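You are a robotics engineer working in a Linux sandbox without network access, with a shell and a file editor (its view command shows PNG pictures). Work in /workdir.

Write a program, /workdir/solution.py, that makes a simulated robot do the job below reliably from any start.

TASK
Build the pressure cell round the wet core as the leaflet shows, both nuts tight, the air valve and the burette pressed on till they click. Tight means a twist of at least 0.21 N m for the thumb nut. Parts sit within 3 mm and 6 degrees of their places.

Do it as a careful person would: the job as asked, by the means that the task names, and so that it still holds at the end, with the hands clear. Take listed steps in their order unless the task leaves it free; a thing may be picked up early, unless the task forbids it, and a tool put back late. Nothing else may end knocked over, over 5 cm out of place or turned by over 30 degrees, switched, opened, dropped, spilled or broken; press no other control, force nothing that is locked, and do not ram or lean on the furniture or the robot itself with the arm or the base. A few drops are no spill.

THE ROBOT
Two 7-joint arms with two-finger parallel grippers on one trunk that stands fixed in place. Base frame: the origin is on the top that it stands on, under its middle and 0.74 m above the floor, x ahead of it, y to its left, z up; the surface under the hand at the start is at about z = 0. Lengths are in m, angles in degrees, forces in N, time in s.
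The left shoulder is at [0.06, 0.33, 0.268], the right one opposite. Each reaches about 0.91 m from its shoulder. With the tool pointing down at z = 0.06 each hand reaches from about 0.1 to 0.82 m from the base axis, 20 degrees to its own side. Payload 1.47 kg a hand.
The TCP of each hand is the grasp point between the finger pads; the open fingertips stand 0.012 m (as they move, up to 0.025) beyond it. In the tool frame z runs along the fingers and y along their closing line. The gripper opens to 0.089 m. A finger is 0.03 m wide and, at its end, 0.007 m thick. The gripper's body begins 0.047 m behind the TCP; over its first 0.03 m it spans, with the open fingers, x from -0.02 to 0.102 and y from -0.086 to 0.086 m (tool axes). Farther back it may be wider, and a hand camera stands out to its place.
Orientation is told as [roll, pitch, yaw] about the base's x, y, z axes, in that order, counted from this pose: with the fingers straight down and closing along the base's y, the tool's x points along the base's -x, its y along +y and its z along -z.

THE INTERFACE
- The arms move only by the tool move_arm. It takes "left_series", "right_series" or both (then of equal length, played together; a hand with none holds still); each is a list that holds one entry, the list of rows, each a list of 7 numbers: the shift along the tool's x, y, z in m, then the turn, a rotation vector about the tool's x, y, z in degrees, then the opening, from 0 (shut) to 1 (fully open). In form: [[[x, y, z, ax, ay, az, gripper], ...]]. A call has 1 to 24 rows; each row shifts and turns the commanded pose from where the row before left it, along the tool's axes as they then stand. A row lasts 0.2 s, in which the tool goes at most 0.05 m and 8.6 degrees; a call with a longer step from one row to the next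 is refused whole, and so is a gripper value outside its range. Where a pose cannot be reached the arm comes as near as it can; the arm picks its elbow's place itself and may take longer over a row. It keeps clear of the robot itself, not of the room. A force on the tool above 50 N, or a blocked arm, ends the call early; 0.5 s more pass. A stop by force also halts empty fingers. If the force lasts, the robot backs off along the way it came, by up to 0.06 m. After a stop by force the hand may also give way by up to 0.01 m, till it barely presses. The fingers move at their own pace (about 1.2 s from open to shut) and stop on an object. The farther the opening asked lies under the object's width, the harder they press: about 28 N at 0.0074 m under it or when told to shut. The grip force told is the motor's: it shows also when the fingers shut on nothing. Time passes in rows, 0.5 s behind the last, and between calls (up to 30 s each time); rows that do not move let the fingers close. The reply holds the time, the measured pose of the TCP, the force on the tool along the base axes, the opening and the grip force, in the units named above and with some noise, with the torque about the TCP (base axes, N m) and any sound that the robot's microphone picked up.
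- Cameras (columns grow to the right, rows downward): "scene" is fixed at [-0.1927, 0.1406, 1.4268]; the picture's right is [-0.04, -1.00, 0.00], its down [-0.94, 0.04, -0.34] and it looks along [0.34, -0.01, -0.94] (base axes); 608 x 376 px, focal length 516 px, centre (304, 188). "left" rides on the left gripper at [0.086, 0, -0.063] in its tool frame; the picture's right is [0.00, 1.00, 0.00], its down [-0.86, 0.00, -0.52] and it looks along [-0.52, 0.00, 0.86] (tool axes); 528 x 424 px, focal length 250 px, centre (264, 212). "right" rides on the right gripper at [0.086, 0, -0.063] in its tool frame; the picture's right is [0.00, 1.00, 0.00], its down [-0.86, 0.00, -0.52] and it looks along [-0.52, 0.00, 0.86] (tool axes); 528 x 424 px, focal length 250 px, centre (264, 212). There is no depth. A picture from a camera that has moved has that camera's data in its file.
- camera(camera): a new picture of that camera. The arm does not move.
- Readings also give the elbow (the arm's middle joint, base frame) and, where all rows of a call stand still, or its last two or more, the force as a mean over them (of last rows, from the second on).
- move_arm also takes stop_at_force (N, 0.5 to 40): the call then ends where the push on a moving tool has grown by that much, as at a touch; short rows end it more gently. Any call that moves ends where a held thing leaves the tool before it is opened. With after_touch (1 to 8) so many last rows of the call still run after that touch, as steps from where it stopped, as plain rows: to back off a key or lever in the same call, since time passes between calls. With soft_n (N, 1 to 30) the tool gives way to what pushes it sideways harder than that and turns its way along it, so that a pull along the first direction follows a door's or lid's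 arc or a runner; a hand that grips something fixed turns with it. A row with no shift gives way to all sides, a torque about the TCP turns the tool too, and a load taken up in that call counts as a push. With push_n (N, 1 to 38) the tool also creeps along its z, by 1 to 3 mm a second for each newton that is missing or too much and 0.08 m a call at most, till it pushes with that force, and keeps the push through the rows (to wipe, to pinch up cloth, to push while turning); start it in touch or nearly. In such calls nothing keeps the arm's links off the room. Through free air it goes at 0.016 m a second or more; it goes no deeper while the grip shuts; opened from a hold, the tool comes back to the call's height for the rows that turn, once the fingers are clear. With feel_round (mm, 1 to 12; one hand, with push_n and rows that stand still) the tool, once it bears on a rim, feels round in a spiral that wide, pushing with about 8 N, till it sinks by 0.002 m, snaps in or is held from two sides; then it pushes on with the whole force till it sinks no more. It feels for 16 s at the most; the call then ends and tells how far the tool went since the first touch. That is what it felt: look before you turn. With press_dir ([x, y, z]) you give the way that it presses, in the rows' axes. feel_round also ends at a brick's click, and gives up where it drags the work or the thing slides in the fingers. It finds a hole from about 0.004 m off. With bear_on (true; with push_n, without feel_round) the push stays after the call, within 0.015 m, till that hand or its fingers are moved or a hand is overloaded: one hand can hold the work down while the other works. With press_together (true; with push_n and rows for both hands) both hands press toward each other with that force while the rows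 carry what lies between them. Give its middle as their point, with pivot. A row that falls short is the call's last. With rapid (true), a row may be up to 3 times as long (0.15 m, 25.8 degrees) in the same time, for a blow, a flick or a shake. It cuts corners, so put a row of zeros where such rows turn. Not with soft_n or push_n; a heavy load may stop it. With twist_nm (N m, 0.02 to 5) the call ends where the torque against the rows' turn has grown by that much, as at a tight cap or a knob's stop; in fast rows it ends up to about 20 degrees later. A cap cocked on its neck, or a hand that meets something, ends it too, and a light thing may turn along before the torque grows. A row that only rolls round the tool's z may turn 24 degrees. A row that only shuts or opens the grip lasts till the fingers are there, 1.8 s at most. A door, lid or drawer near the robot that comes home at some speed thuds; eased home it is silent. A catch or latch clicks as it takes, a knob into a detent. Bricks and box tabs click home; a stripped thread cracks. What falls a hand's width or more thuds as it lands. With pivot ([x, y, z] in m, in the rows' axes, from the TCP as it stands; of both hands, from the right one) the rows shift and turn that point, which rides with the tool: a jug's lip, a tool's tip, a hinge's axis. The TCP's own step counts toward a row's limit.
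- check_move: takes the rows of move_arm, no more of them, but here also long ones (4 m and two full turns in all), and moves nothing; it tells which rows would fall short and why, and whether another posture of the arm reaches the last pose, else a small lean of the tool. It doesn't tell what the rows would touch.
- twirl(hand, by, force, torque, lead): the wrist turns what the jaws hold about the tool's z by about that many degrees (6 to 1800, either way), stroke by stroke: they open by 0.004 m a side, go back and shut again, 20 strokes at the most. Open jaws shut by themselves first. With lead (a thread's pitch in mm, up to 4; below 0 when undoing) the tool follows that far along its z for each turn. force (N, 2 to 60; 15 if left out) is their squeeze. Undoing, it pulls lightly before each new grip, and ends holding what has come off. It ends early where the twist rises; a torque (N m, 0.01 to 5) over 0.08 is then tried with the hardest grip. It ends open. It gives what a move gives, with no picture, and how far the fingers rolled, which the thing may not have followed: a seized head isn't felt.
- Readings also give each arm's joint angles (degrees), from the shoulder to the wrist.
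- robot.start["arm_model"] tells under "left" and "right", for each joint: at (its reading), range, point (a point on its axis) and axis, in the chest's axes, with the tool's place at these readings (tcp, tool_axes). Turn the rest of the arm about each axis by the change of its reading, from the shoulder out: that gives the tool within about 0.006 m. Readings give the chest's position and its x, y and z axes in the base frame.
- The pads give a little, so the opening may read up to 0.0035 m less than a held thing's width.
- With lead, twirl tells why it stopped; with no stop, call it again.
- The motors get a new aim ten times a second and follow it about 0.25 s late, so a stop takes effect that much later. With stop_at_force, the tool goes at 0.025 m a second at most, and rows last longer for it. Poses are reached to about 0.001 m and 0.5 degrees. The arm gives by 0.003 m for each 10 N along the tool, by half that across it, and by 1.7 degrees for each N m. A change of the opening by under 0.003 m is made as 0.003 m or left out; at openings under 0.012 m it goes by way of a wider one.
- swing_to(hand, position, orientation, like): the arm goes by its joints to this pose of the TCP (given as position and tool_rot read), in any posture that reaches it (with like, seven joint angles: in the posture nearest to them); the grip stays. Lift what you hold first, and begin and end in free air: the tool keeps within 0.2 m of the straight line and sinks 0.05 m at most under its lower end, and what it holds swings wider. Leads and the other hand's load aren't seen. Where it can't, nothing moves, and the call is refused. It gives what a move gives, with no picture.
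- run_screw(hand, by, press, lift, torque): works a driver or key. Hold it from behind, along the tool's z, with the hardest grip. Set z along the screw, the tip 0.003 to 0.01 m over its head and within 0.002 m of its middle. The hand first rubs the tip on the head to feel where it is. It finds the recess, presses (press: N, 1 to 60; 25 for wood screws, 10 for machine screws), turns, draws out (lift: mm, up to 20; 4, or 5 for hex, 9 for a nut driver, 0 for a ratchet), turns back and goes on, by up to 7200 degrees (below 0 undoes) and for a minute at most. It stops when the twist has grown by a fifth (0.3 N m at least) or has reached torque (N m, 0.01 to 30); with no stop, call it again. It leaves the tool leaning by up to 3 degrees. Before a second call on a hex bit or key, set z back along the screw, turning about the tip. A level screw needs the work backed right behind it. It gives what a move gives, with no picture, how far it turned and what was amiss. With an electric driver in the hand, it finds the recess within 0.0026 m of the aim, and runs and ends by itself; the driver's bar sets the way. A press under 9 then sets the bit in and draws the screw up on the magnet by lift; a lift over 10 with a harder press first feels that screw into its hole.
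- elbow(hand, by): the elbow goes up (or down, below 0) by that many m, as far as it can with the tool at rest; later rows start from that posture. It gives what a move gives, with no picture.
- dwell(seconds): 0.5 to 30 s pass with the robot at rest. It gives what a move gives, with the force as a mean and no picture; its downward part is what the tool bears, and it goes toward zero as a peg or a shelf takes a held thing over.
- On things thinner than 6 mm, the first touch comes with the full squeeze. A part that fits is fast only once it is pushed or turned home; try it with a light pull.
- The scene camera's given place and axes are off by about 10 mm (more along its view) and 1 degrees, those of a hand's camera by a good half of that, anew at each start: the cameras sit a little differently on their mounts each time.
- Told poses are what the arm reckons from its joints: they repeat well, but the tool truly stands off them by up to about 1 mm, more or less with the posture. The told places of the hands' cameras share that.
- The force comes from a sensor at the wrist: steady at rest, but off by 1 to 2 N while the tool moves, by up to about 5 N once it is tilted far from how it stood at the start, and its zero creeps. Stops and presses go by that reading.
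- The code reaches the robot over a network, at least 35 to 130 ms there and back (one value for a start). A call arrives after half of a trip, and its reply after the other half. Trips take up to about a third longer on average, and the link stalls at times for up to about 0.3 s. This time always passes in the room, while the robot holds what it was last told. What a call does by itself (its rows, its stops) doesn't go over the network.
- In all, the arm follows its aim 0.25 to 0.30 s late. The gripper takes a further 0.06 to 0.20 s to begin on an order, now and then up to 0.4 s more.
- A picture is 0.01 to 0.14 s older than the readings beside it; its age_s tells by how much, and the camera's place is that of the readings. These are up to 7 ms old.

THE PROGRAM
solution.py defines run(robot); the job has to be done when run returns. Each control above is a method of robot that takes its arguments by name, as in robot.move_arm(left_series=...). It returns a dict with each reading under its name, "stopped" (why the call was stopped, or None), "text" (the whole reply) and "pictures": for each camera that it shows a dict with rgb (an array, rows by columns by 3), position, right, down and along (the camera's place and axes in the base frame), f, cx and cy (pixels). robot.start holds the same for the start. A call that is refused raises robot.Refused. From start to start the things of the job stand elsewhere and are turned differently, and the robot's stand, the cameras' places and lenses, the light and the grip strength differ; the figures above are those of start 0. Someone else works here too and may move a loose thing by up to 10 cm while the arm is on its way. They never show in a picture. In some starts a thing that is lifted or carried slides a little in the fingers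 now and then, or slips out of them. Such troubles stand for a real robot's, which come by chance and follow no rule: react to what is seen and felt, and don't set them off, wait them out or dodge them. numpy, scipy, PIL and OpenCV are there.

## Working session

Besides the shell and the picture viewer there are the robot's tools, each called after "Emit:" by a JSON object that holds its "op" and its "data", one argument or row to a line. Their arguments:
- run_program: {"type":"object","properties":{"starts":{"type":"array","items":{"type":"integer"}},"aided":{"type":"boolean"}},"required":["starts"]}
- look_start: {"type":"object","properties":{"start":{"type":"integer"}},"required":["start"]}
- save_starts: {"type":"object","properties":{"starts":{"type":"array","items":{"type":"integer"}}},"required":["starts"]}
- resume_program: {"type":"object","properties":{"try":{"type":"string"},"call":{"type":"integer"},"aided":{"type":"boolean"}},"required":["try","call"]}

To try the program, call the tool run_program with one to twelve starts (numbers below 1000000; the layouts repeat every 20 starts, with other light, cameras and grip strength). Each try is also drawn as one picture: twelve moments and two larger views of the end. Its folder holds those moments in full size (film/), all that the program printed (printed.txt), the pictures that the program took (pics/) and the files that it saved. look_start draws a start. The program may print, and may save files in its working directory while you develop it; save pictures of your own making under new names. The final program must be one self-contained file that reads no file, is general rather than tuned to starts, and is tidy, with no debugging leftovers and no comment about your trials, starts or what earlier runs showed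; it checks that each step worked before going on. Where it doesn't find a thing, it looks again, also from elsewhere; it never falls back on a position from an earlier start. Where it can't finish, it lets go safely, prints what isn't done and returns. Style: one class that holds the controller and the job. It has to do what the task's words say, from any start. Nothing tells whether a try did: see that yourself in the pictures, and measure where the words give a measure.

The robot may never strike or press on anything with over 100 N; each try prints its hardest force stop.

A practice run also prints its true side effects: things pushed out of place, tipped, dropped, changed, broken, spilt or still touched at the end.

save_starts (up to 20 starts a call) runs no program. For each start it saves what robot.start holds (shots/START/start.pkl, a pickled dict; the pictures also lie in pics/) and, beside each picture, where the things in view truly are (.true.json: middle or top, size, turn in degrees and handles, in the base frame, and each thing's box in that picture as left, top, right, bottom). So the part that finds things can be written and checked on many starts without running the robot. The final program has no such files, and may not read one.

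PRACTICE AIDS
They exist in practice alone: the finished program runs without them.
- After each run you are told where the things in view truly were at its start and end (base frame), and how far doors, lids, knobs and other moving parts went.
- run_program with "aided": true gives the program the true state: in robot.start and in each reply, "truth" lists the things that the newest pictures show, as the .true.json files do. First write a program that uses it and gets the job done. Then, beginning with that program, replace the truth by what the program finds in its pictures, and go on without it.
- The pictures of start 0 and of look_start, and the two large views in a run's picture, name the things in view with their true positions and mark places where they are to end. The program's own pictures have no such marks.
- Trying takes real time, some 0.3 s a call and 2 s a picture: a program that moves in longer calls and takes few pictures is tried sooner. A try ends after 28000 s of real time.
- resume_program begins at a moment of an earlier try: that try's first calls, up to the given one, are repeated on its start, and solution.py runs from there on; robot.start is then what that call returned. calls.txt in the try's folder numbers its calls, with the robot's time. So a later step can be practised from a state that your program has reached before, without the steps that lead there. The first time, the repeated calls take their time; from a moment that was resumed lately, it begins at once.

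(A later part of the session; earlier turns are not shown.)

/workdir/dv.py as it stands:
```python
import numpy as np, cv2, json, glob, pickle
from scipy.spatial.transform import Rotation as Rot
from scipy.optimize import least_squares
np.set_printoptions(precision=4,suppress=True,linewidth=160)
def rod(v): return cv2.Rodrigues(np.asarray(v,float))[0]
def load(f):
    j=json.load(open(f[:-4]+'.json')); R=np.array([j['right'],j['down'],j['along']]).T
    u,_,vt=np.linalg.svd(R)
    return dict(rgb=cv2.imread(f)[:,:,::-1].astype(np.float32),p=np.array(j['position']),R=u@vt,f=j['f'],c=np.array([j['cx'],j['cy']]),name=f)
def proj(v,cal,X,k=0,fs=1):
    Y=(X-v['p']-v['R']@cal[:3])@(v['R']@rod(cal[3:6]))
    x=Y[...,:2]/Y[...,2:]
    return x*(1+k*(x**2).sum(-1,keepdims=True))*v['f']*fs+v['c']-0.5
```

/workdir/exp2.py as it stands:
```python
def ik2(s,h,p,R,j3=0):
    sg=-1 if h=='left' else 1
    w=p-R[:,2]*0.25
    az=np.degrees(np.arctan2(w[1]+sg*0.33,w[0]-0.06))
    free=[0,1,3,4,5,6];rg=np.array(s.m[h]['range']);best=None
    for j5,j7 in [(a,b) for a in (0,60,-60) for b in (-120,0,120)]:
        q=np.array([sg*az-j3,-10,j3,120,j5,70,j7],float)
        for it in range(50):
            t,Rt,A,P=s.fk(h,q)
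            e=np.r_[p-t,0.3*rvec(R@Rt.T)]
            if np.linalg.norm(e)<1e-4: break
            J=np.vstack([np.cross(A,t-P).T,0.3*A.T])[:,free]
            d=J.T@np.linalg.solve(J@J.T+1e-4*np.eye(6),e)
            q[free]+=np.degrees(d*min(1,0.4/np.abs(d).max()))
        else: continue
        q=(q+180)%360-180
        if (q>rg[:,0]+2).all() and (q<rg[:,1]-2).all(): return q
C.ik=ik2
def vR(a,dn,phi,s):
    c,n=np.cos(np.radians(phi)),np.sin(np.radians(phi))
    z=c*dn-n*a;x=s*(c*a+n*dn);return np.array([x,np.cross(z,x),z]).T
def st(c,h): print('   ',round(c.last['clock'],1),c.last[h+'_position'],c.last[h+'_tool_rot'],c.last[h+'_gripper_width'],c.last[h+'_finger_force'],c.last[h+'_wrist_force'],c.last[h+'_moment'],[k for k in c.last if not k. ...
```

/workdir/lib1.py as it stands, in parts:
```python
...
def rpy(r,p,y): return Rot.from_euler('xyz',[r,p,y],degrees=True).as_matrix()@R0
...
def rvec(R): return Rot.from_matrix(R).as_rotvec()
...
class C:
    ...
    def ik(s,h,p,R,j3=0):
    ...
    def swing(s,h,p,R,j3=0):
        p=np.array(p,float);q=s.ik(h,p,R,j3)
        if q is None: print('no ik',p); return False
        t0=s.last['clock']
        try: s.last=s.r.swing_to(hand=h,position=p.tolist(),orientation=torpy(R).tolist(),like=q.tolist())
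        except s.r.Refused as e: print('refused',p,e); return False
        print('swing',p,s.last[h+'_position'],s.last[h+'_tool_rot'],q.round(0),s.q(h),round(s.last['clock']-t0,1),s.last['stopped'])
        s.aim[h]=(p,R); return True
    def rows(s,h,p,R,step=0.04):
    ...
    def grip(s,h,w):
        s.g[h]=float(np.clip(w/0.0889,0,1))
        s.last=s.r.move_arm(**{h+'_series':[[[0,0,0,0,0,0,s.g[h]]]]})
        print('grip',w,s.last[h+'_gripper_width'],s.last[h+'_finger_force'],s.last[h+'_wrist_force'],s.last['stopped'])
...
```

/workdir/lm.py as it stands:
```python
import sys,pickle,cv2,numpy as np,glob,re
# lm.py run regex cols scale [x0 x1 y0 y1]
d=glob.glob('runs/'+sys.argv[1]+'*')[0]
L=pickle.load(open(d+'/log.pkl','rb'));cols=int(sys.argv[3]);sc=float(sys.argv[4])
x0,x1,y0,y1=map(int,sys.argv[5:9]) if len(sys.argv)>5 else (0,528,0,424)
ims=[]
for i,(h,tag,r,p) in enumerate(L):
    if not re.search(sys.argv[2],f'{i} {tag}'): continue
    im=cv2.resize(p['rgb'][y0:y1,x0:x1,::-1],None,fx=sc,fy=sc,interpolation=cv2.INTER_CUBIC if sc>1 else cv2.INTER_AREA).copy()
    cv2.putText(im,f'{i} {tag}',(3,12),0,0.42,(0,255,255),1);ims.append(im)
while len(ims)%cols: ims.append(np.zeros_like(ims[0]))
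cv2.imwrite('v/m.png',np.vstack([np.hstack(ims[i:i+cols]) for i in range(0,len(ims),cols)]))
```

```bash
cd /workdir; python lm.py 014 'spacer (touch|left)|nut (hover|touch|left)|twirled' 6 1.2 134 394 120 380
```

```text
(no output)
```

View /workdir/v/m.png

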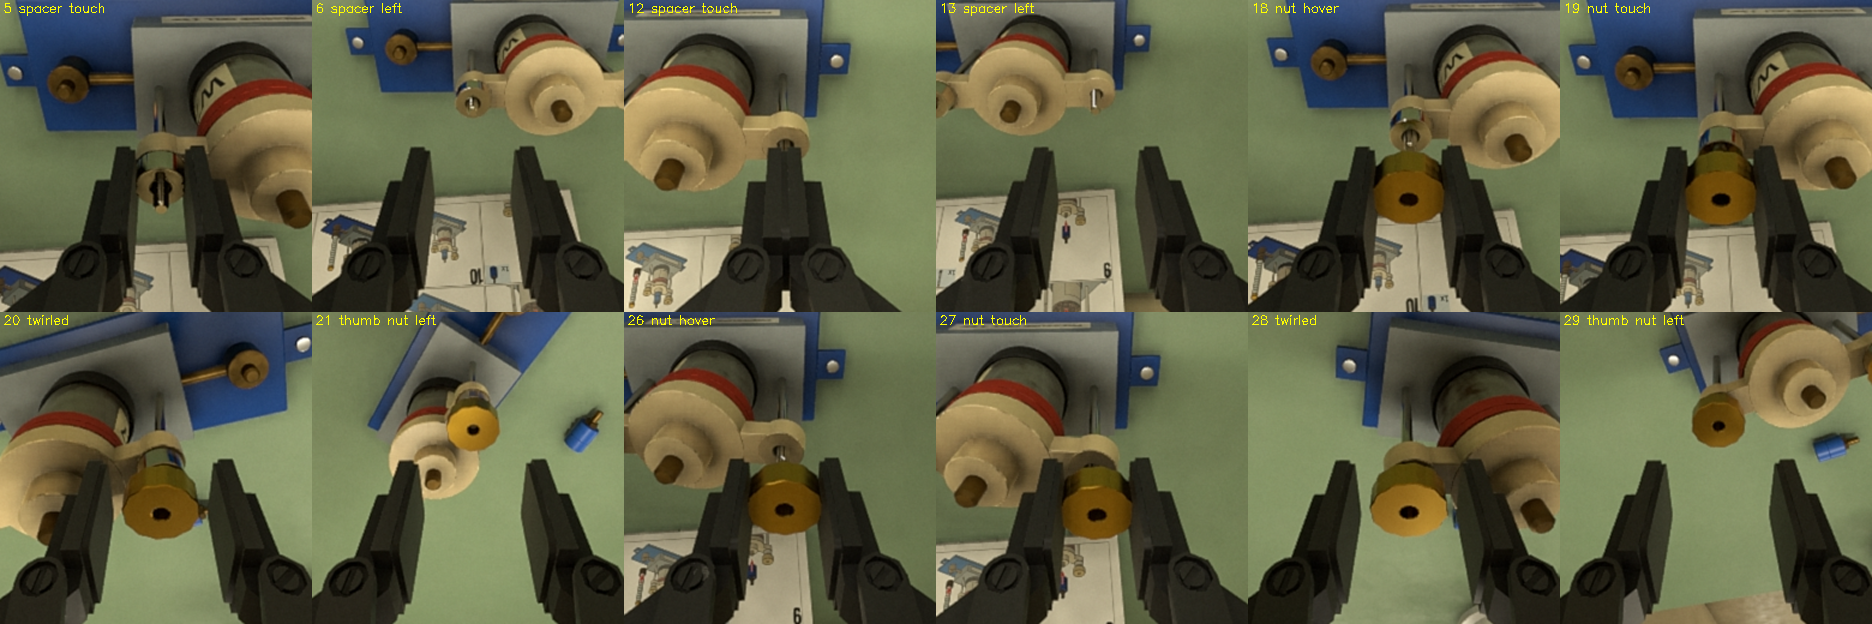

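```bash
cd /workdir; cat > run.py <<'E'
def chk(c,h,ps):
    p0,R1=c.aim[h];rows=[]
    for p,R in ps:
        rows.append(list(map(float,[*(R1.T@(p-p0)),*np.degrees(rvec(R1.T@R)),0.45])));p0,R1=p,R
    try: return c.r.check_move(**{h+'_series':[rows]})['text']
    except c.r.Refused as e: return 'REF '+str(e)
def run(robot):
    c=C(robot)
    for h,o,po,pp in (('left','right',([0.25,-0.28,0.38],-70),([0.3,0.15,0.3],-130)),('right','left',([0.2,0.55,0.35],-30),([0.25,0.1,0.3],-100))):
        c.swing(o,po[0],rpy(0,0,po[1]))
        c.swing(h,pp[0],rpy(0,0,pp[1]));c.grip(h,0.04)
        for P in ([0.109,0.219],[0.02,0.208],[0.075,-0.017]):
            for yaw in range(-180,180,45):
                p=np.array([*P,0.027]);R=rpy(0,0,yaw)
                q=c.ik(h,p,R)
                print(h,P,yaw,None if q is None else q.round(0),chk(c,h,[(p+0.1*Z,R),(p,R)]).replace('\n',' | '))
E
cat lib1.py exp1.py exp2.py run.py > solution.py
```

```text
(no output)
```

Emit:
{"op": "run_program", "data": {
  "starts": [0],
  "aided": true
}}

```text
start 0: the program ran to its end; ended at 18 s after 54 calls; force stops 0; side effects: none; picture: runs/015_start0/film.png
truly, at the start (base frame, m): porous disc middle [0.224, 0.134, 0.006], turned 146.0 degrees; seal sleeve middle [0.362, 0.457, 0.008], turned -158.0 degrees; wet core middle [0.564, 0.235, 0.025], turned -22.0 degrees; seal collar middle [0.727, 0.204, 0.007], turned 145.0 degrees; cell head middle [0.469, 0.087, 0.018], turned 92.0 degrees; spacer middle [0.159, -0.078, 0.005], turned 176.0 degrees; spacer middle [0.109, 0.219, 0.005], turned -148.0 degrees; air valve middle [0.285, 0.247, 0.011], turned -129.0 degrees; burette middle [0.319, -0.134, 0.064], turned 134.0 degrees; thumb nut middle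 [0.202, 0.023, 0.008], turned -122.0 degrees; thumb nut middle [0.243, -0.042, 0.008], turned -68.0 degrees; leaflet middle [0.532, -0.123, 0.133], turned -130.0 degrees
truly, at the end (base frame, m): porous disc middle [0.224, 0.134, 0.006], turned 146.0 degrees; seal sleeve middle [0.362, 0.457, 0.008], turned -158.0 degrees; wet core middle [0.564, 0.235, 0.025], turned -22.0 degrees; seal collar middle [0.727, 0.204, 0.007], turned 145.0 degrees; cell head middle [0.469, 0.087, 0.018], turned 92.0 degrees; spacer middle [0.159, -0.078, 0.005], turned 176.0 degrees; spacer middle [0.109, 0.219, 0.005], turned -148.0 degrees; air valve middle [0.285, 0.247, 0.011], turned -129.0 degrees; burette middle [0.319, -0.134, 0.064], turned 134.0 degrees; thumb nut middle [0.202, 0.023, 0.008], turned -122.0 degrees; thumb nut middle [0.243, -0.042, 0.008], turned -68.0 degrees; leaflet middle [0.532, -0.123, 0.133], turned -130.0 degrees
rm would meet the other arm; short by 0.234 m and 110.0 degrees; no clear posture reaches the last pose from here; it does with the tool turned by [15.0, 0.0, 0.0] degrees about the base axes)
right [0.02, 0.208] 90 None right hand would fall short: row 1, 2 (row 1: the arm would meet the other arm; short by 0.176 m and 98.0 degrees; no clear posture reaches the last pose from here; it does with the tool turned by [0.0, -15.0, 0.0] degrees about the base axes)
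right [0.02, 0.208] 135 [ 94.  30.   0. 112.   0.  38. 139.] right hand would fall short: row 1, 2 (row 1: the arm would meet the other arm; short by 0.177 m and 72.0 degrees; no clear posture reaches the last pose from here; it does with the tool turned by [11.0, -11.0, 0.0] degrees about the base axes)
right [0.075, -0.017] -180 [ 87.  -3.   0. 161.   0.  22.  87.] every row is in reach
right [0.075, -0.017] -135 [ 87.  -3.   0. 161.   0.  22.  42.] right hand would fall short: row 2 (row 2: the arm would meet the robot's body; short by 0.048 m and 0.0 degrees; no clear posture reaches the last pose from here)
right [0.075, -0.017] -90 [ 87.  -3.   0. 161.   0.  22.  -3.] right hand would fall short: row 2 (row 2: the arm would meet the robot's body; short by 0.066 m and 0.0 degrees; no clear posture reaches the last pose from here)
right [0.075, -0.017] -45 [ 87.  -3.   0. 161.   0.  22. -48.] right hand would fall short: row 2 (row 2: the arm would meet the robot's body; short by 0.048 m and 0.0 degrees; no clear posture reaches the last pose from here)
right [0.075, -0.017] 0 [ 87.  -3.   0. 161.   0.  22. -93.] right hand would fall short: row 1, 2 (row 1: the arm would meet the robot's body; short by 0.029 m and 10.0 degrees; no clear posture reaches the last pose from here; it does with the tool turned by [0.0, 30.0, 0.0] degrees about the base axes)
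right [0.075, -0.017] 45 [  87.   -3.    0.  161.    0.   22. -138.] right hand would fall short: row 2 (row 2: the arm would meet the robot's body; short by 0.048 m and 0.0 degrees; no clear posture reaches the last pose from here)
right [0.075, -0.017] 90 None right hand would fall short: row 2 (row 2: the arm would meet the robot's body; short by 0.066 m and 0.0 degrees; no clear posture reaches the last pose from here)
right [0.075, -0.017] 135 [ 87.  -3.   0. 161.   0.  22. 132.] right hand would fall short: row 2 (row 2: the arm would meet the robot's body; short by 0.048 m and 0.0 degrees; no clear posture reaches the last pose from here)
```

```bash
cd /workdir; sed -e 's/[a-z]* hand would fall short: //' -e 's/the arm would meet//' -e 's/no clear posture reaches the last pose from here/NOPOSE/' -e 's/it does with the tool turned by/LEAN/' -e 's/degrees about the base axes//' -e 's/ degrees//' -e 's/  */ /g' runs/015_start0/printed.txt | cut -c1-210 | head -48
```

```text
swing [ 0.25 -0.28 0.38] [0.2496, -0.2797, 0.3795] [0.1, 0.0, -70.0] [ 15. -53. 0. 132. -0. 101. -95.] [ 14.5 -52.9 0.1 132.2 0.2 100.6 -95.4] 1.7 None
swing [0.3 0.15 0.3 ] [0.2999, 0.15, 0.2998] [0.0, 0.2, -129.9] [ 37. -35. 0. 137. 0. 79. 87.] [ 34.5 -35.5 1.9 136.7 1. 78.8 85.9] 2.9 None
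grip 0.04 0.0405 0.0 [-0.1, -0.1, 0.4] None
left [0.109, 0.219] -180 None row 1, 2 (row 1: the robot's body; short by 0.019 m and 4.0; NOPOSE; LEAN [30.0, 0.0, 0.0] )
left [0.109, 0.219] -135 None row 1, 2 (row 1: the robot's body; short by 0.027 m and 1.0; NOPOSE; LEAN [11.0, 11.0, 0.0] )
left [0.109, 0.219] -90 None row 1, 2 (row 1: the robot's body; short by 0.028 m and 4.0; NOPOSE; LEAN [21.0, 21.0, 0.0] )
left [0.109, 0.219] -45 None row 1, 2 (row 1: the robot's body; short by 0.08 m and 25.0; NOPOSE; LEAN [21.0, 21.0, 0.0] )
left [0.109, 0.219] 0 None row 1, 2 (row 1: the robot's body; short by 0.094 m and 46.0; NOPOSE; LEAN [21.0, 21.0, 0.0] )
left [0.109, 0.219] 45 None row 1, 2 (row 1: the robot's body; short by 0.113 m and 75.0; NOPOSE; LEAN [11.0, 11.0, 0.0] )
left [0.109, 0.219] 90 None row 1, 2 (row 1: the robot's body; short by 0.018 m and 10.0; another posture of the arm reaches the last pose)
left [0.109, 0.219] 135 None row 1, 2 (row 1: the robot's body; short by 0.018 m and 6.0; another posture of the arm reaches the last pose)
left [0.02, 0.208] -180 None row 1, 2 (row 1: the robot's body; short by 0.072 m and 11.0; NOPOSE; LEAN [30.0, 0.0, 0.0] )
left [0.02, 0.208] -135 None row 1, 2 (row 1: the robot's body; short by 0.034 m and 1.0; NOPOSE; LEAN [11.0, 11.0, 0.0] )
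left [0.02, 0.208] -90 None row 1, 2 (row 1: the robot's body; short by 0.112 m and 13.0; NOPOSE; LEAN [30.0, 0.0, 0.0] )
left [0.02, 0.208] -45 None row 1, 2 (row 1: the robot's body; short by 0.141 m and 36.0; another posture of the arm reaches the last pose)
left [0.02, 0.208] 0 None row 1, 2 (row 1: the robot's body; short by 0.16 m and 62.0; NOPOSE; LEAN [21.0, 21.0, 0.0] )
left [0.02, 0.208] 45 None row 1, 2 (row 1: the robot's body; short by 0.17 m and 89.0; another posture of the arm reaches the last pose)
left [0.02, 0.208] 90 None row 1, 2 (row 1: the robot's body; short by 0.025 m and 10.0; another posture of the arm reaches the last pose)
left [0.02, 0.208] 135 None row 2 (row 2: joint 2, 4 at its end (1 is at the shoulder); short by 0.086 m and 0.0; another posture of the arm reaches the last pose)
left [0.075, -0.017] -180 [ 88. 3. 0. 154. 0. 23. 88.] every row is in reach
left [0.075, -0.017] -135 [ 88. 3. 0. 154. 0. 23. 133.] row 2 (row 2: the robot's body; short by 0.048 m and 0.0; NOPOSE)
left [0.075, -0.017] -90 None row 2 (row 2: the robot's body; short by 0.064 m and 0.0; NOPOSE)
left [0.075, -0.017] -45 [ 88. 3. 0. 154. 0. 23. -137.] row 2 (row 2: the robot's body; short by 0.05 m and 0.0; NOPOSE)
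left [0.075, -0.017] 0 [ 88. 3. 0. 154. 0. 23. -92.] row 1, 2 (row 1: joint 2, 7 at its end (1 is at the shoulder); short by 0.055 m and 21.0; NOPOSE; LEAN [0.0, 30.0, 0.0] )
left [0.075, -0.017] 45 [ 88. 3. 0. 154. 0. 23. -47.] row 1, 2 (row 1: the robot's body; short by 0.107 m and 57.0; NOPOSE)
left [0.075, -0.017] 90 [ 88. 3. 0. 154. 0. 23. -2.] row 2 (row 2: the robot's body; short by 0.064 m and 0.0; NOPOSE)
left [0.075, -0.017] 135 [ 88. 3. 0. 154. 0. 23. 42.] row 2 (row 2: the robot's body; short by 0.046 m and 0.0; NOPOSE; LEAN [30.0, 0.0, 0.0] )
swing [0.2 0.55 0.35] [0.1996, 0.5501, 0.3507] [0.0, -0.1, -29.9] [-58. -42. 0. 132. 0. 90. 92.] [-57.5 -42.2 -0.1 132.3 0. 89.9 92.6] 5.9 None
swing [0.25 0.1 0.3 ] [0.2497, 0.1001, 0.2998] [0.0, -0.1, -99.9] [ 66. -2. 0. 107. -0. 75. -14.] [ 63.3 -1.7 2.9 107.1 0. 74.8 -13.9] 2.6 None
grip 0.04 0.0405 0.0 [0.0, 0.2, 0.1] None
right [0.109, 0.219] -180 [ 85. 32. 0. 109. 0. 39. 85.] row 1, 2 (row 1: the other arm; short by 0.112 m and 35.0; NOPOSE; LEAN [30.0, 0.0, 0.0] )
right [0.109, 0.219] -135 [ 85. 32. 0. 109. 0. 39. 40.] row 1, 2 (row 1: the other arm; short by 0.116 m and 16.0; NOPOSE; LEAN [11.0, 11.0, 0.0] )
right [0.109, 0.219] -90 [ 85. 32. 0. 109. 0. 39. -5.] row 1, 2 (row 1: the other arm; short by 0.129 m and 5.0; NOPOSE; LEAN [21.0, 21.0, 0.0] )
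right [0.109, 0.219] -45 [ 85. 32. 0. 109. 0. 39. -50.] row 1, 2 (row 1: the other arm; short by 0.161 m and 35.0; NOPOSE; LEAN [21.0, 21.0, 0.0] )
right [0.109, 0.219] 0 [ 85. 32. 0. 109. 0. 39. -95.] row 1, 2 (row 1: the other arm; short by 0.177 m and 70.0; NOPOSE; LEAN [21.0, 21.0, 0.0] )
right [0.109, 0.219] 45 [ 85. 32. 0. 109. 0. 39. -140.] row 1, 2 (row 1: the other arm; short by 0.182 m and 104.0; NOPOSE; LEAN [11.0, 11.0, 0.0] )
right [0.109, 0.219] 90 None row 1, 2 (row 1: the other arm; short by 0.112 m and 75.0; NOPOSE; LEAN [11.0, 11.0, 0.0] )
right [0.109, 0.219] 135 [ 85. 32. 0. 109. 0. 39. 130.] row 1, 2 (row 1: the other arm; short by 0.112 m and 55.0; NOPOSE; LEAN [11.0, 11.0, 0.0] )
right [0.02, 0.208] -180 [ 94. 30. 0. 112. 0. 38. 94.] row 1, 2 (row 1: the other arm; short by 0.17 m and 44.0; NOPOSE; LEAN [30.0, 0.0, 0.0] )
right [0.02, 0.208] -135 [ 94. 30. 0. 112. 0. 38. 49.] row 1, 2 (row 1: the other arm; short by 0.174 m and 20.0; NOPOSE; LEAN [15.0, 0.0, 0.0] )
right [0.02, 0.208] -90 [ 94. 30. 0. 112. 0. 38. 4.] row 1, 2 (row 1: the other arm; short by 0.2 m and 7.0; NOPOSE; LEAN [21.0, -21.0, 0.0] )
right [0.02, 0.208] -45 [ 94. 30. 0. 112. 0. 38. -41.] row 1, 2 (row 1: the other arm; short by 0.22 m and 39.0; NOPOSE; LEAN [15.0, 0.0, 0.0] )
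right [0.02, 0.208] 0 [ 94. 30. 0. 112. 0. 38. -86.] row 1, 2 (row 1: the other arm; short by 0.23 m and 75.0; NOPOSE; LEAN [21.0, 21.0, 0.0] )
right [0.02, 0.208] 45 [ 94. 30. 0. 112. 0. 38. -131.] row 1, 2 (row 1: the other arm; short by 0.234 m and 110.0; NOPOSE; LEAN [15.0, 0.0, 0.0] )
right [0.02, 0.208] 90 None row 1, 2 (row 1: the other arm; short by 0.176 m and 98.0; NOPOSE; LEAN [0.0, -15.0, 0.0] )
right [0.02, 0.208] 135 [ 94. 30. 0. 112. 0. 38. 139.] row 1, 2 (row 1: the other arm; short by 0.177 m and 72.0; NOPOSE; LEAN [11.0, -11.0, 0.0] )
right [0.075, -0.017] -180 [ 87. -3. 0. 161. 0. 22. 87.] every row is in reach
right [0.075, -0.017] -135 [ 87. -3. 0. 161. 0. 22. 42.] row 2 (row 2: the robot's body; short by 0.048 m and 0.0; NOPOSE)
```

View /workdir/v/sheet1.png

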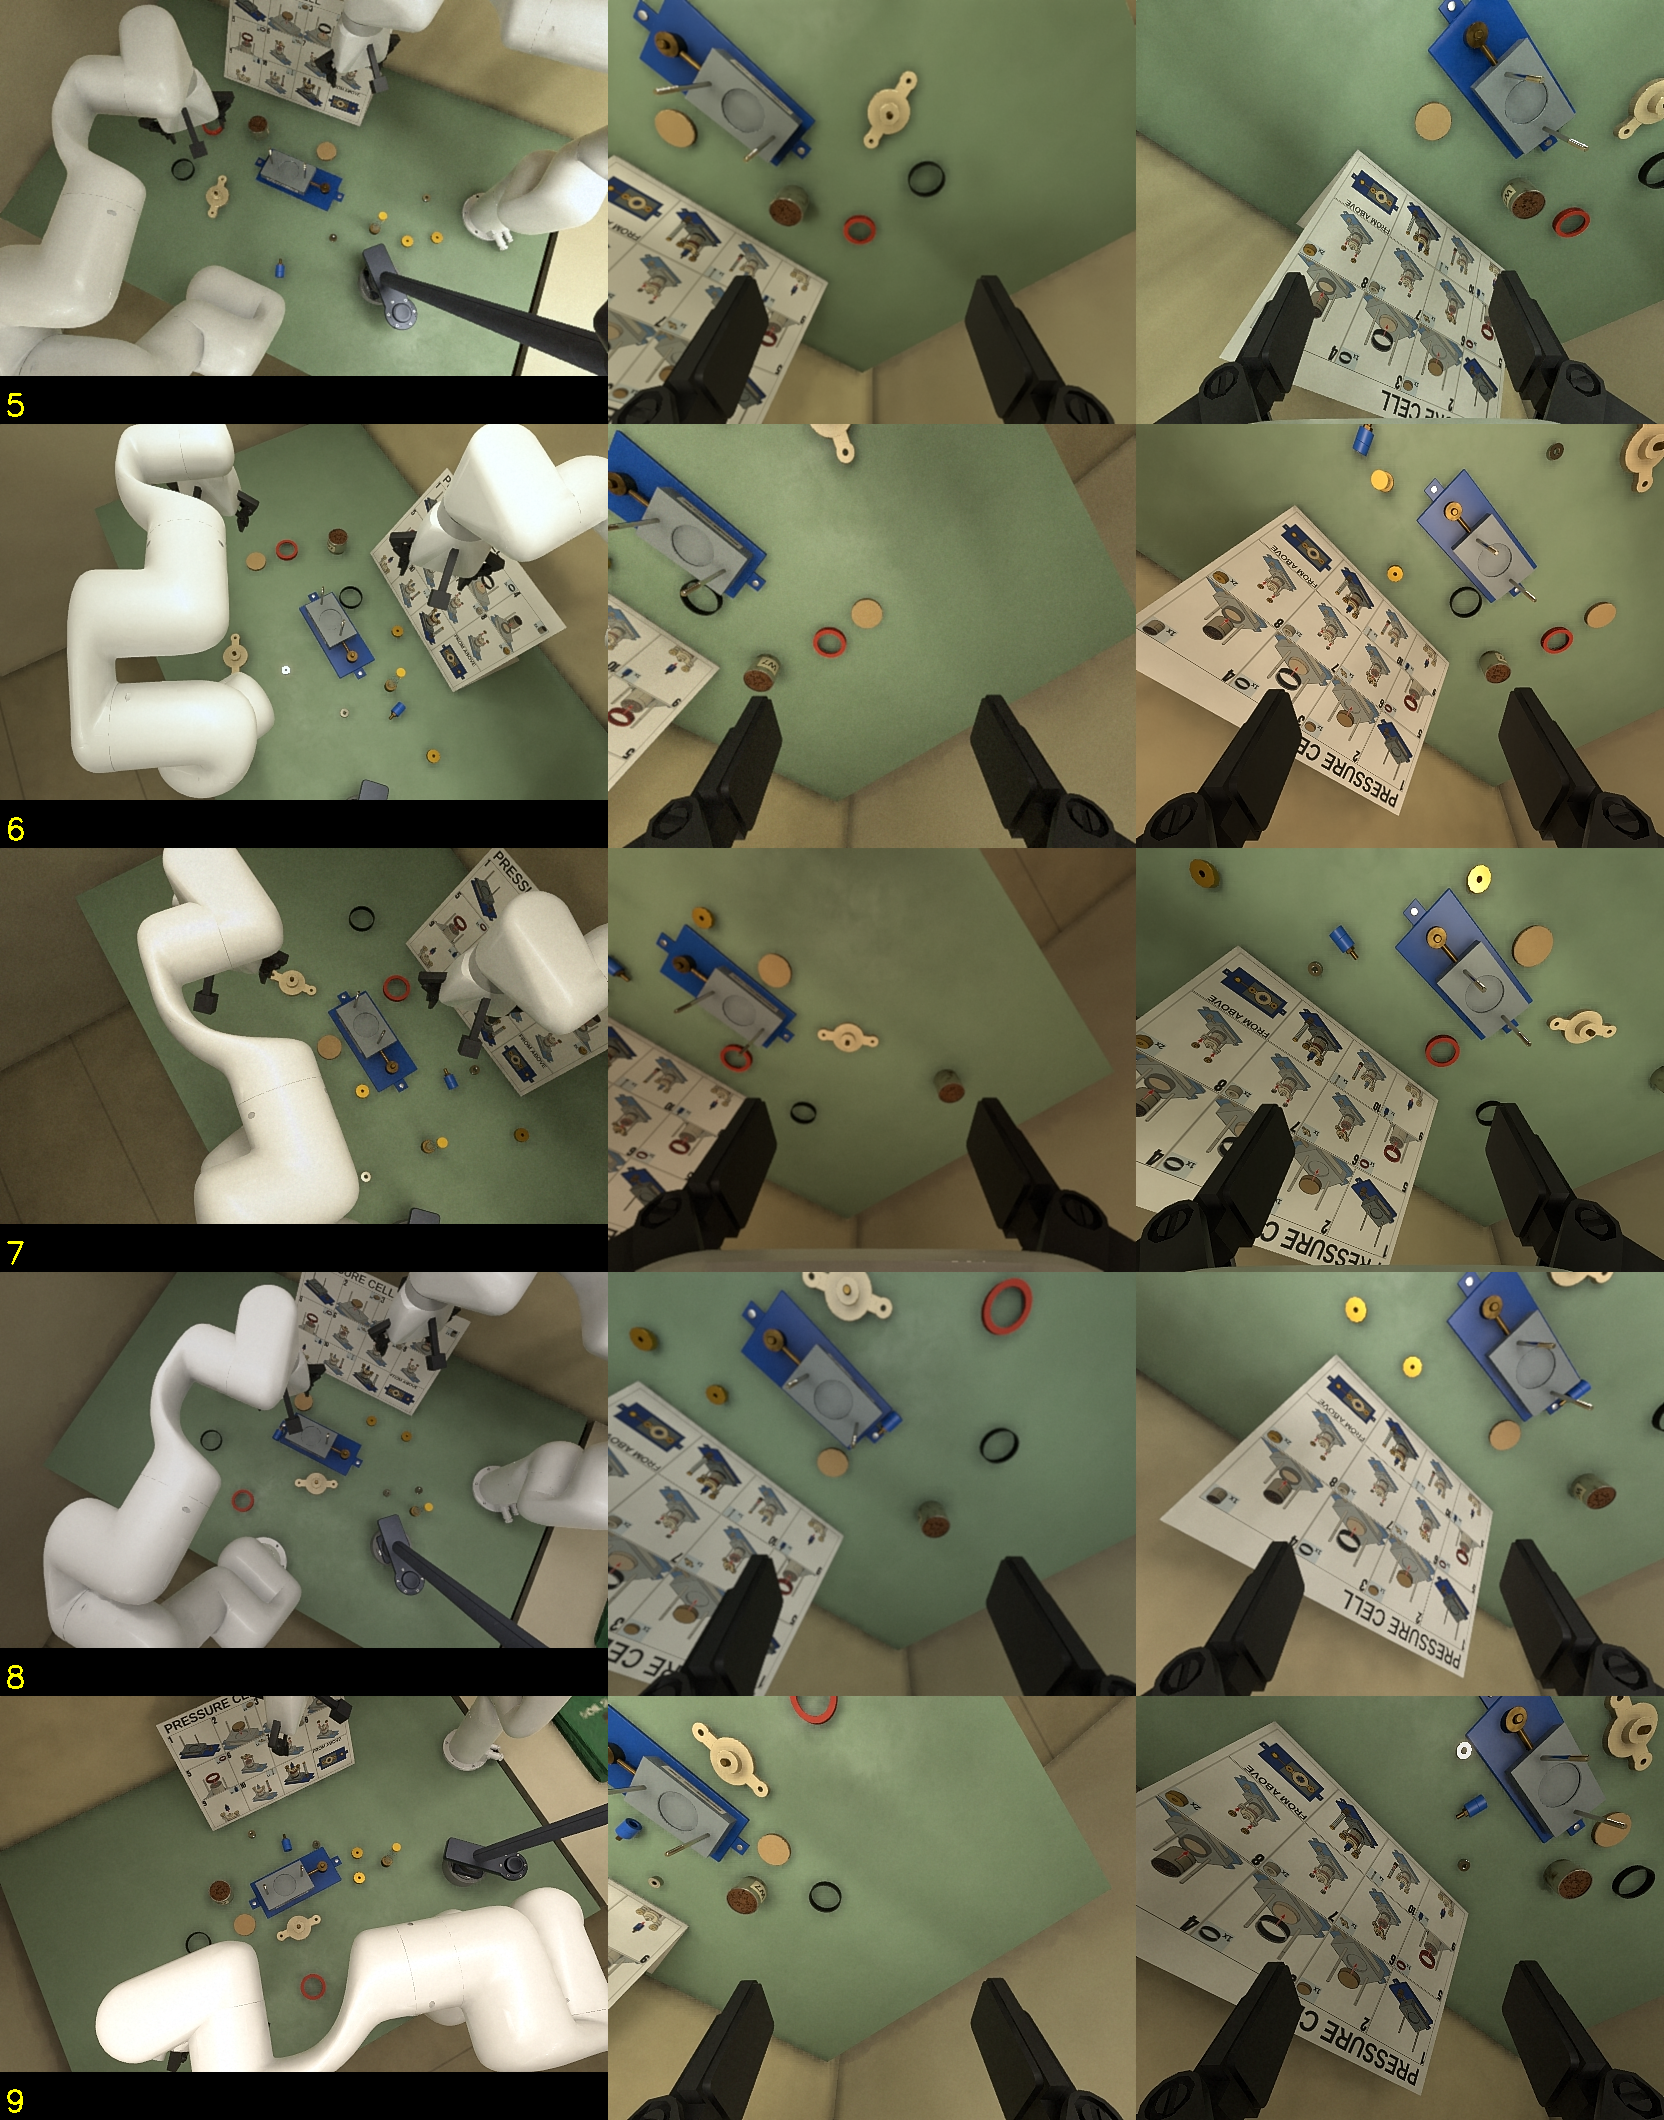

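```bash
cd /workdir; python - <<'E'
import json,glob,numpy as np,pickle
for s in range(20):
    T={}
    for f in glob.glob(f'shots/{s}/pics/*.true.json'):
        for t in json.load(open(f))['things']: T[(t['name'],tuple(t['centre']))]=t
    L=[t for t in T.values() if t['name']=='leaflet']
    st=pickle.load(open(f'shots/{s}/start.pkl','rb'))
    print(s,len(T),[(t['centre'][:2],t['yaw']) for t in L],st['left_position'],st['right_position'],st['left_tool_rot'][2],st['right_tool_rot'][2])
E
```

```text
0 12 [([0.532, -0.123], -130.0)] [0.4785, 0.4351, 0.3117] [0.3831, -0.0803, 0.381] -0.1 0.0
1 12 [([0.626, -0.027], -131.0)] [0.3516, 0.5356, 0.3384] [0.3169, 0.0517, 0.402] 0.0 -0.1
2 12 [([0.557, -0.091], -139.0)] [0.4297, 0.468, 0.3642] [0.3841, 0.0763, 0.3838] 0.0 0.1
3 12 [([0.574, -0.074], -139.0)] [0.4661, 0.459, 0.3432] [0.3881, -0.0547, 0.3038] 0.1 -0.1
4 12 [([0.634, 0.01], -134.0)] [0.3571, 0.2946, 0.364] [0.4622, -0.0274, 0.3462] 0.0 0.0
5 12 [([0.625, -0.035], -133.0)] [0.3702, 0.2775, 0.3244] [0.3873, -0.0573, 0.318] 0.0 0.0
6 12 [([0.55, -0.08], -139.0)] [0.4336, 0.4284, 0.3271] [0.3912, 0.0239, 0.3924] 0.1 0.0
7 12 [([0.564, -0.085], -133.0)] [0.3456, 0.4081, 0.3719] [0.3883, 0.0521, 0.3254] 0.1 0.0
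8 12 [([0.541, -0.107], -136.0)] [0.3526, 0.1714, 0.3457] [0.3815, -0.0884, 0.3667] 0.0 0.0
9 12 [([0.554, -0.123], -136.0)] [0.4368, 0.4639, 0.3631] [0.4613, -0.0382, 0.3499] 0.0 0.0
10 12 [([0.517, -0.127], -134.0)] [0.4199, 0.4848, 0.3879] [0.463, -0.002, 0.3207] 0.0 -0.1
11 12 [([0.645, -0.014], -140.0)] [0.3644, 0.2858, 0.3667] [0.4629, -0.0051, 0.3712] 0.0 0.0
12 12 [([0.531, -0.122], -129.0)] [0.2956, 0.2566, 0.3967] [0.4626, 0.0026, 0.3457] 0.0 0.0
13 11 [([0.621, 0.013], -141.0)] [0.3324, 0.3791, 0.378] [0.3183, 0.0383, 0.4021] 0.0 0.0
14 12 [([0.503, 0.019], -95.0)] [0.3909, 0.2478, 0.3188] [0.3812, -0.0891, 0.3609] 0.0 -0.1
15 12 [([0.536, -0.086], -133.0)] [0.4336, 0.3899, 0.3527] [0.4618, -0.0334, 0.3526] 0.0 0.0
16 12 [([0.521, 0.003], -87.0)] [0.3681, 0.4544, 0.3496] [0.3865, 0.0615, 0.2981] -0.1 0.0
17 12 [([0.525, -0.07], -135.0)] [0.3127, 0.3913, 0.3953] [0.3889, 0.0465, 0.352] 0.0 0.0
18 12 [([0.527, -0.03], -143.0)] [0.379, 0.4783, 0.3743] [0.3909, 0.0125, 0.3782] 0.0 0.0
19 12 [([0.61, -0.026], -133.0)] [0.4531, 0.4442, 0.3604] [0.4628, 0.004, 0.3483] 0.0 0.0
```

```bash
cd /workdir; cat > t1.py <<'E'
from dv import *
def fk(m,q):
    R=np.eye(3);t=np.array([0,0,0.268]);A=[];P=[]
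    for i in range(7):
        a=R@m['axis'][i];p=R@m['point'][i]+t;A.append(a);P.append(p)
        Ri=rod(a*np.radians(q[i]-m['at'][i]));R=Ri@R;t=Ri@(t-p)+p
    return R@m['tcp']+t,R@np.array(m['tool_axes']).T,np.array(A),np.array(P)
def balls(m,q,sg):
    t,R,A,P=fk(m,q)
    up=(P[2]-P[1])/0.293;fo=-A[4]*np.sign(A[4]@(P[3]-P[4]));knee=P[4]-fo*0.3425
    L=lambda a,b,n:list(np.linspace(a,b,n))
    B=[(p,0.05) for p in L(P[0]*[1,1,0],P[1],6)+L(P[1]+up*0.15,P[2]-up*0.05,3)+[P[3]]]
    B+=[(p,0.05) for p in L(P[1]+A[1]*0.065,P[1]+A[1]*0.055+up*0.11,3)]
    B+=[(p,0.045) for p in L(P[3]-A[3]*0.06,knee+fo*0.06-A[3]*0.04,3)+L(knee+fo*0.09,knee+fo*0.21,3)]
    B+=[(p,0.04) for p in L(knee+fo*0.25+A[5]*0.045,P[4]+A[5]*0.06,3)]
    B+=[(p,0.048) for p in L(P[4],P[6]-R[:,2]*0.11,2)+L(P[6]-R[:,2]*0.05,P[6]+R[:,2]*0.08,3)]
    return B
ims=[]
for s in (0,5,6,8):
    st=pickle.load(open(f'shots/{s}/start.pkl','rb'));v=load(glob.glob(f'shots/{s}/pics/*scene.png')[0]);im=cv2.resize(v['rgb'].astype(np.uint8),None,fx=1.5,fy=1.5)
    for h in ('left','right'):
        m=st['arm_model'][h]
        for p,r in balls(m,m['at'],1):
            u=proj(v,np.zeros(6),p)*1.5;cv2.circle(im,tuple(u.astype(int)),int(1.5*r*v['f']/((p-v['p'])@v['R'][:,2])),(255,0,0),1)
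    ims.append(im)
cv2.imwrite('v/m.png',np.vstack([np.hstack(ims[:2]),np.hstack(ims[2:])])[:,:,::-1])
L=pickle.load(open('runs/007_start0/log.pkl','rb'));print([(i,l[0],l[1]) for i,l in enumerate(L)])
E
python t1.py
```

```text
[(0, 'left', 'base'), (1, 'left', 'base'), (2, 'left', 'base'), (3, 'left', 'base'), (4, 'left', 'base'), (5, 'left', 'base'), (6, 'left', 'fingers'), (7, 'left', 'fingers'), (8, 'left', 'fingers'), (9, 'left', 'fingers'), (10, 'left', 'pole'), (11, 'left', 'pole'), (12, 'left', 'pole'), (13, 'left', 'pole'), (14, 'left', 'pole'), (15, 'left', 'pole'), (16, 'right', 'pole'), (17, 'right', 'pole')]
```

View /workdir/v/m.png

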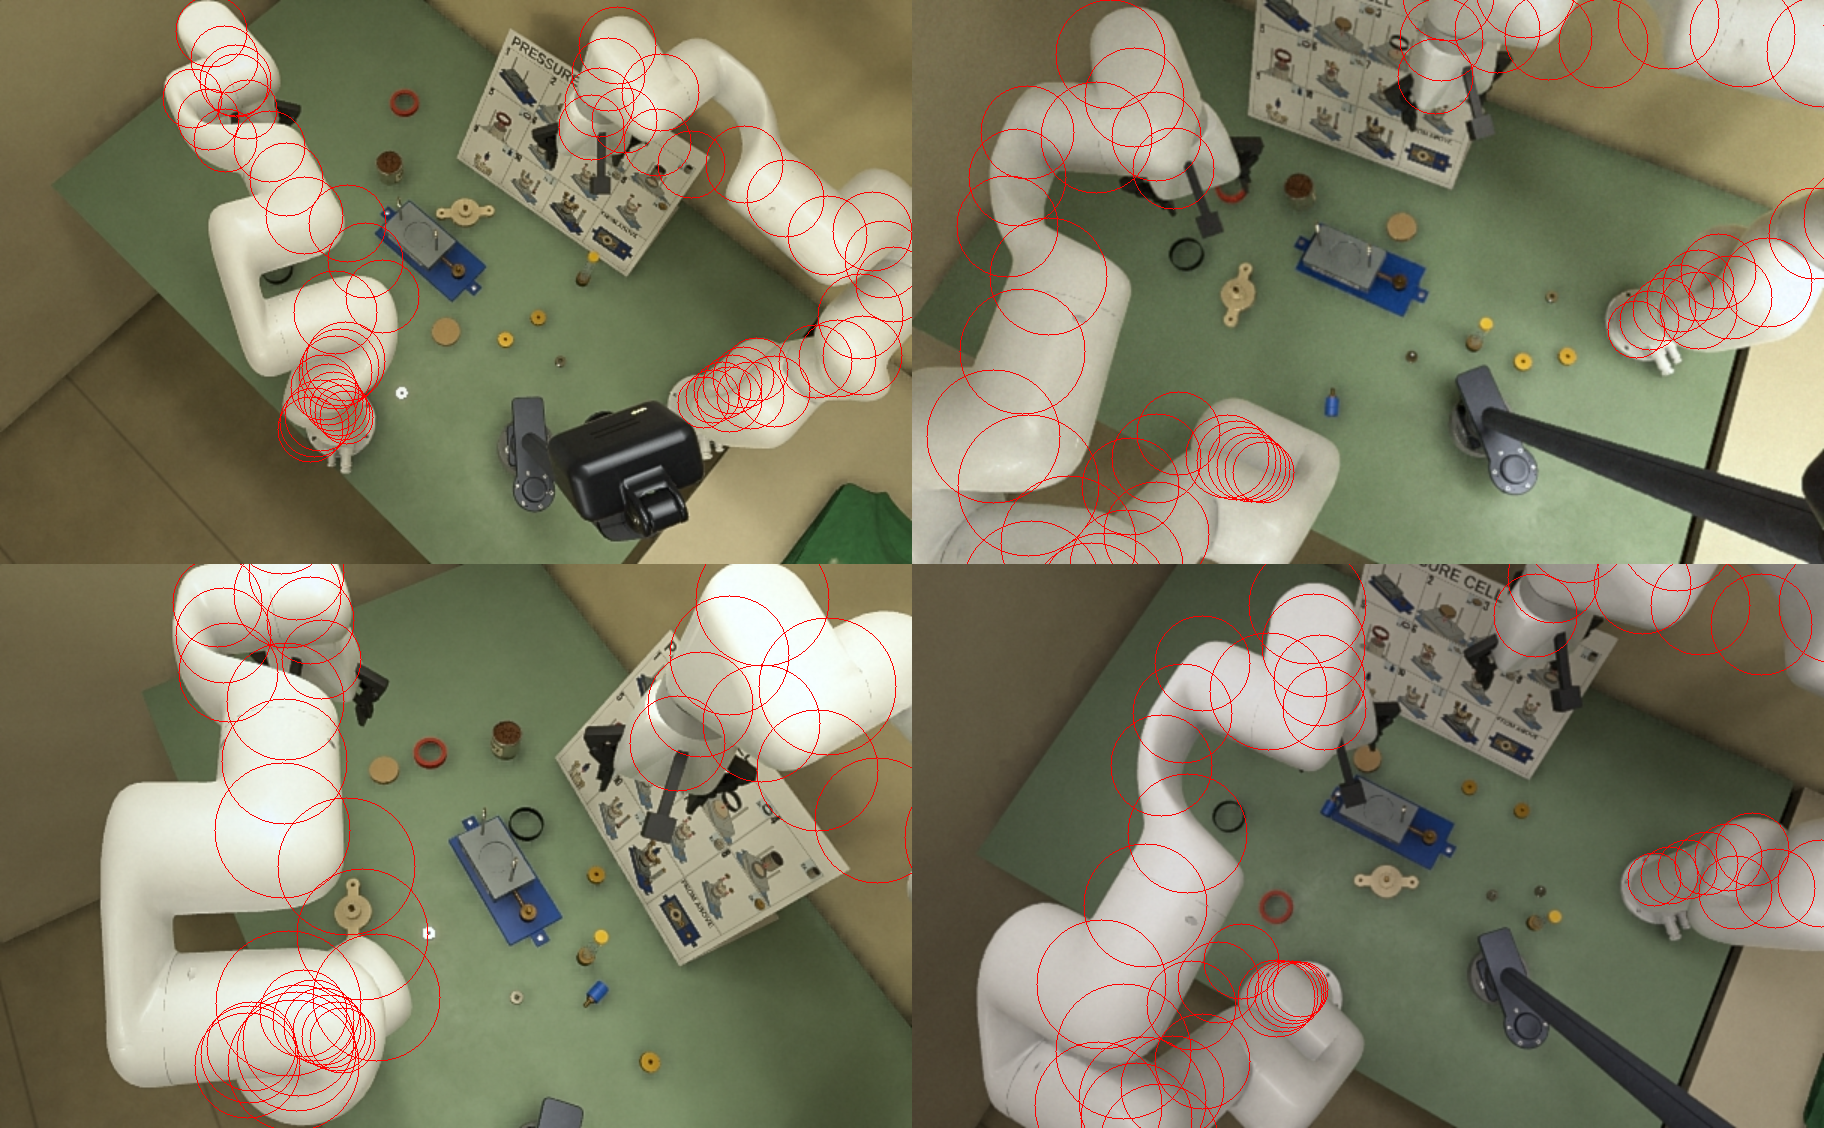

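```bash
cd /workdir; cat > t1.py <<'E'
from dv import *
def fk(m,q):
    R=np.eye(3);t=np.array([0,0,0.268]);A=[];P=[]
    for i in range(7):
        a=R@m['axis'][i];p=R@m['point'][i]+t;A.append(a);P.append(p)
        Ri=rod(a*np.radians(q[i]-m['at'][i]));R=Ri@R;t=Ri@(t-p)+p
    return R@m['tcp']+t,R@np.array(m['tool_axes']).T,np.array(A),np.array(P)
def balls(m,q,sg):
    t,R,A,P=fk(m,q)
    up=(P[2]-P[1])/0.293;fo=-A[4]*np.sign(A[4]@(P[3]-P[4]));knee=P[4]-fo*0.3425
    L=lambda a,b,n:list(np.linspace(a,b,n))
    B=[(p,0.05) for p in L(P[0]*[1,1,0],P[1],6)+L(P[1]+up*0.15,P[2]-up*0.05,3)+[P[3]]]
    B+=[(p,0.05) for p in L(P[1]-sg*A[1]*0.075,P[1]-sg*A[1]*0.07+up*0.12,3)]
    B+=[(p,0.045) for p in L(P[3]+sg*A[3]*0.075,knee+fo*0.09+sg*A[3]*0.075,3)+L(knee+fo*0.09,knee+fo*0.19,3)]
    B+=[(p,0.04) for p in L(knee+fo*0.25+sg*A[5]*0.045,P[4]+sg*A[5]*0.06,3)]
    B+=[(p,0.045) for p in L(P[4],P[6]-R[:,2]*0.11,2)+L(P[6]-R[:,2]*0.05,P[6]+R[:,2]*0.08,3)]
    return B
L=pickle.load(open('runs/007_start0/log.pkl','rb'));M=pickle.load(open('shots/0/start.pkl','rb'))['arm_model']
cal=np.load('base0.npy')[:6]
ims=[]
def box(lo,hi):
    import itertools
    c=[np.array(p) for p in itertools.product(*zip(lo,hi))];return [(a,b) for a in c for b in c if (a!=b).sum()==1]
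for i in (10,11,12,13,14,16):
    h,tag,r,p=L[i];v=dict(p=np.array(p['position']),R=np.array([p['right'],p['down'],p['along']]).T,f=p['f'],c=np.array([p['cx'],p['cy']]))
    im=cv2.resize(p['rgb'],None,fx=1.2,fy=1.2);k=cal if h=='left' else 0*cal
    for o,sg in (('left',1),('right',-1)):
        for c,rr in balls(M[o],r[o+'_joint angles'],sg):
            d=(c-v['p'])@v['R'][:,2]
            if d>0.2: cv2.circle(im,tuple((proj(v,k,c)*1.2).astype(int)),int(1.2*rr*v['f']/d),(255,0,0),1)
    E=box([-0.12,-0.02,0.065],[0.055,0.02,0.085])+box([-0.015,-0.015,0.085],[0.015,0.015,0.4])+box([-0.042,-0.042,0],[0.042,0.042,0.035])
    for a,b in E:
        X=np.linspace(a,b,20);X=X[(X-v['p'])@v['R'][:,2]>0.03]
        if len(X)>1: cv2.polylines(im,[(proj(v,k,X)*1.2).astype(np.int32)],False,(0,255,255),1)
    ims.append(im)
cv2.imwrite('v/m.png',np.vstack([np.hstack(ims[:3]),np.hstack(ims[3:])])[:,:,::-1])
E
python t1.py
```

```text
(no output)
```

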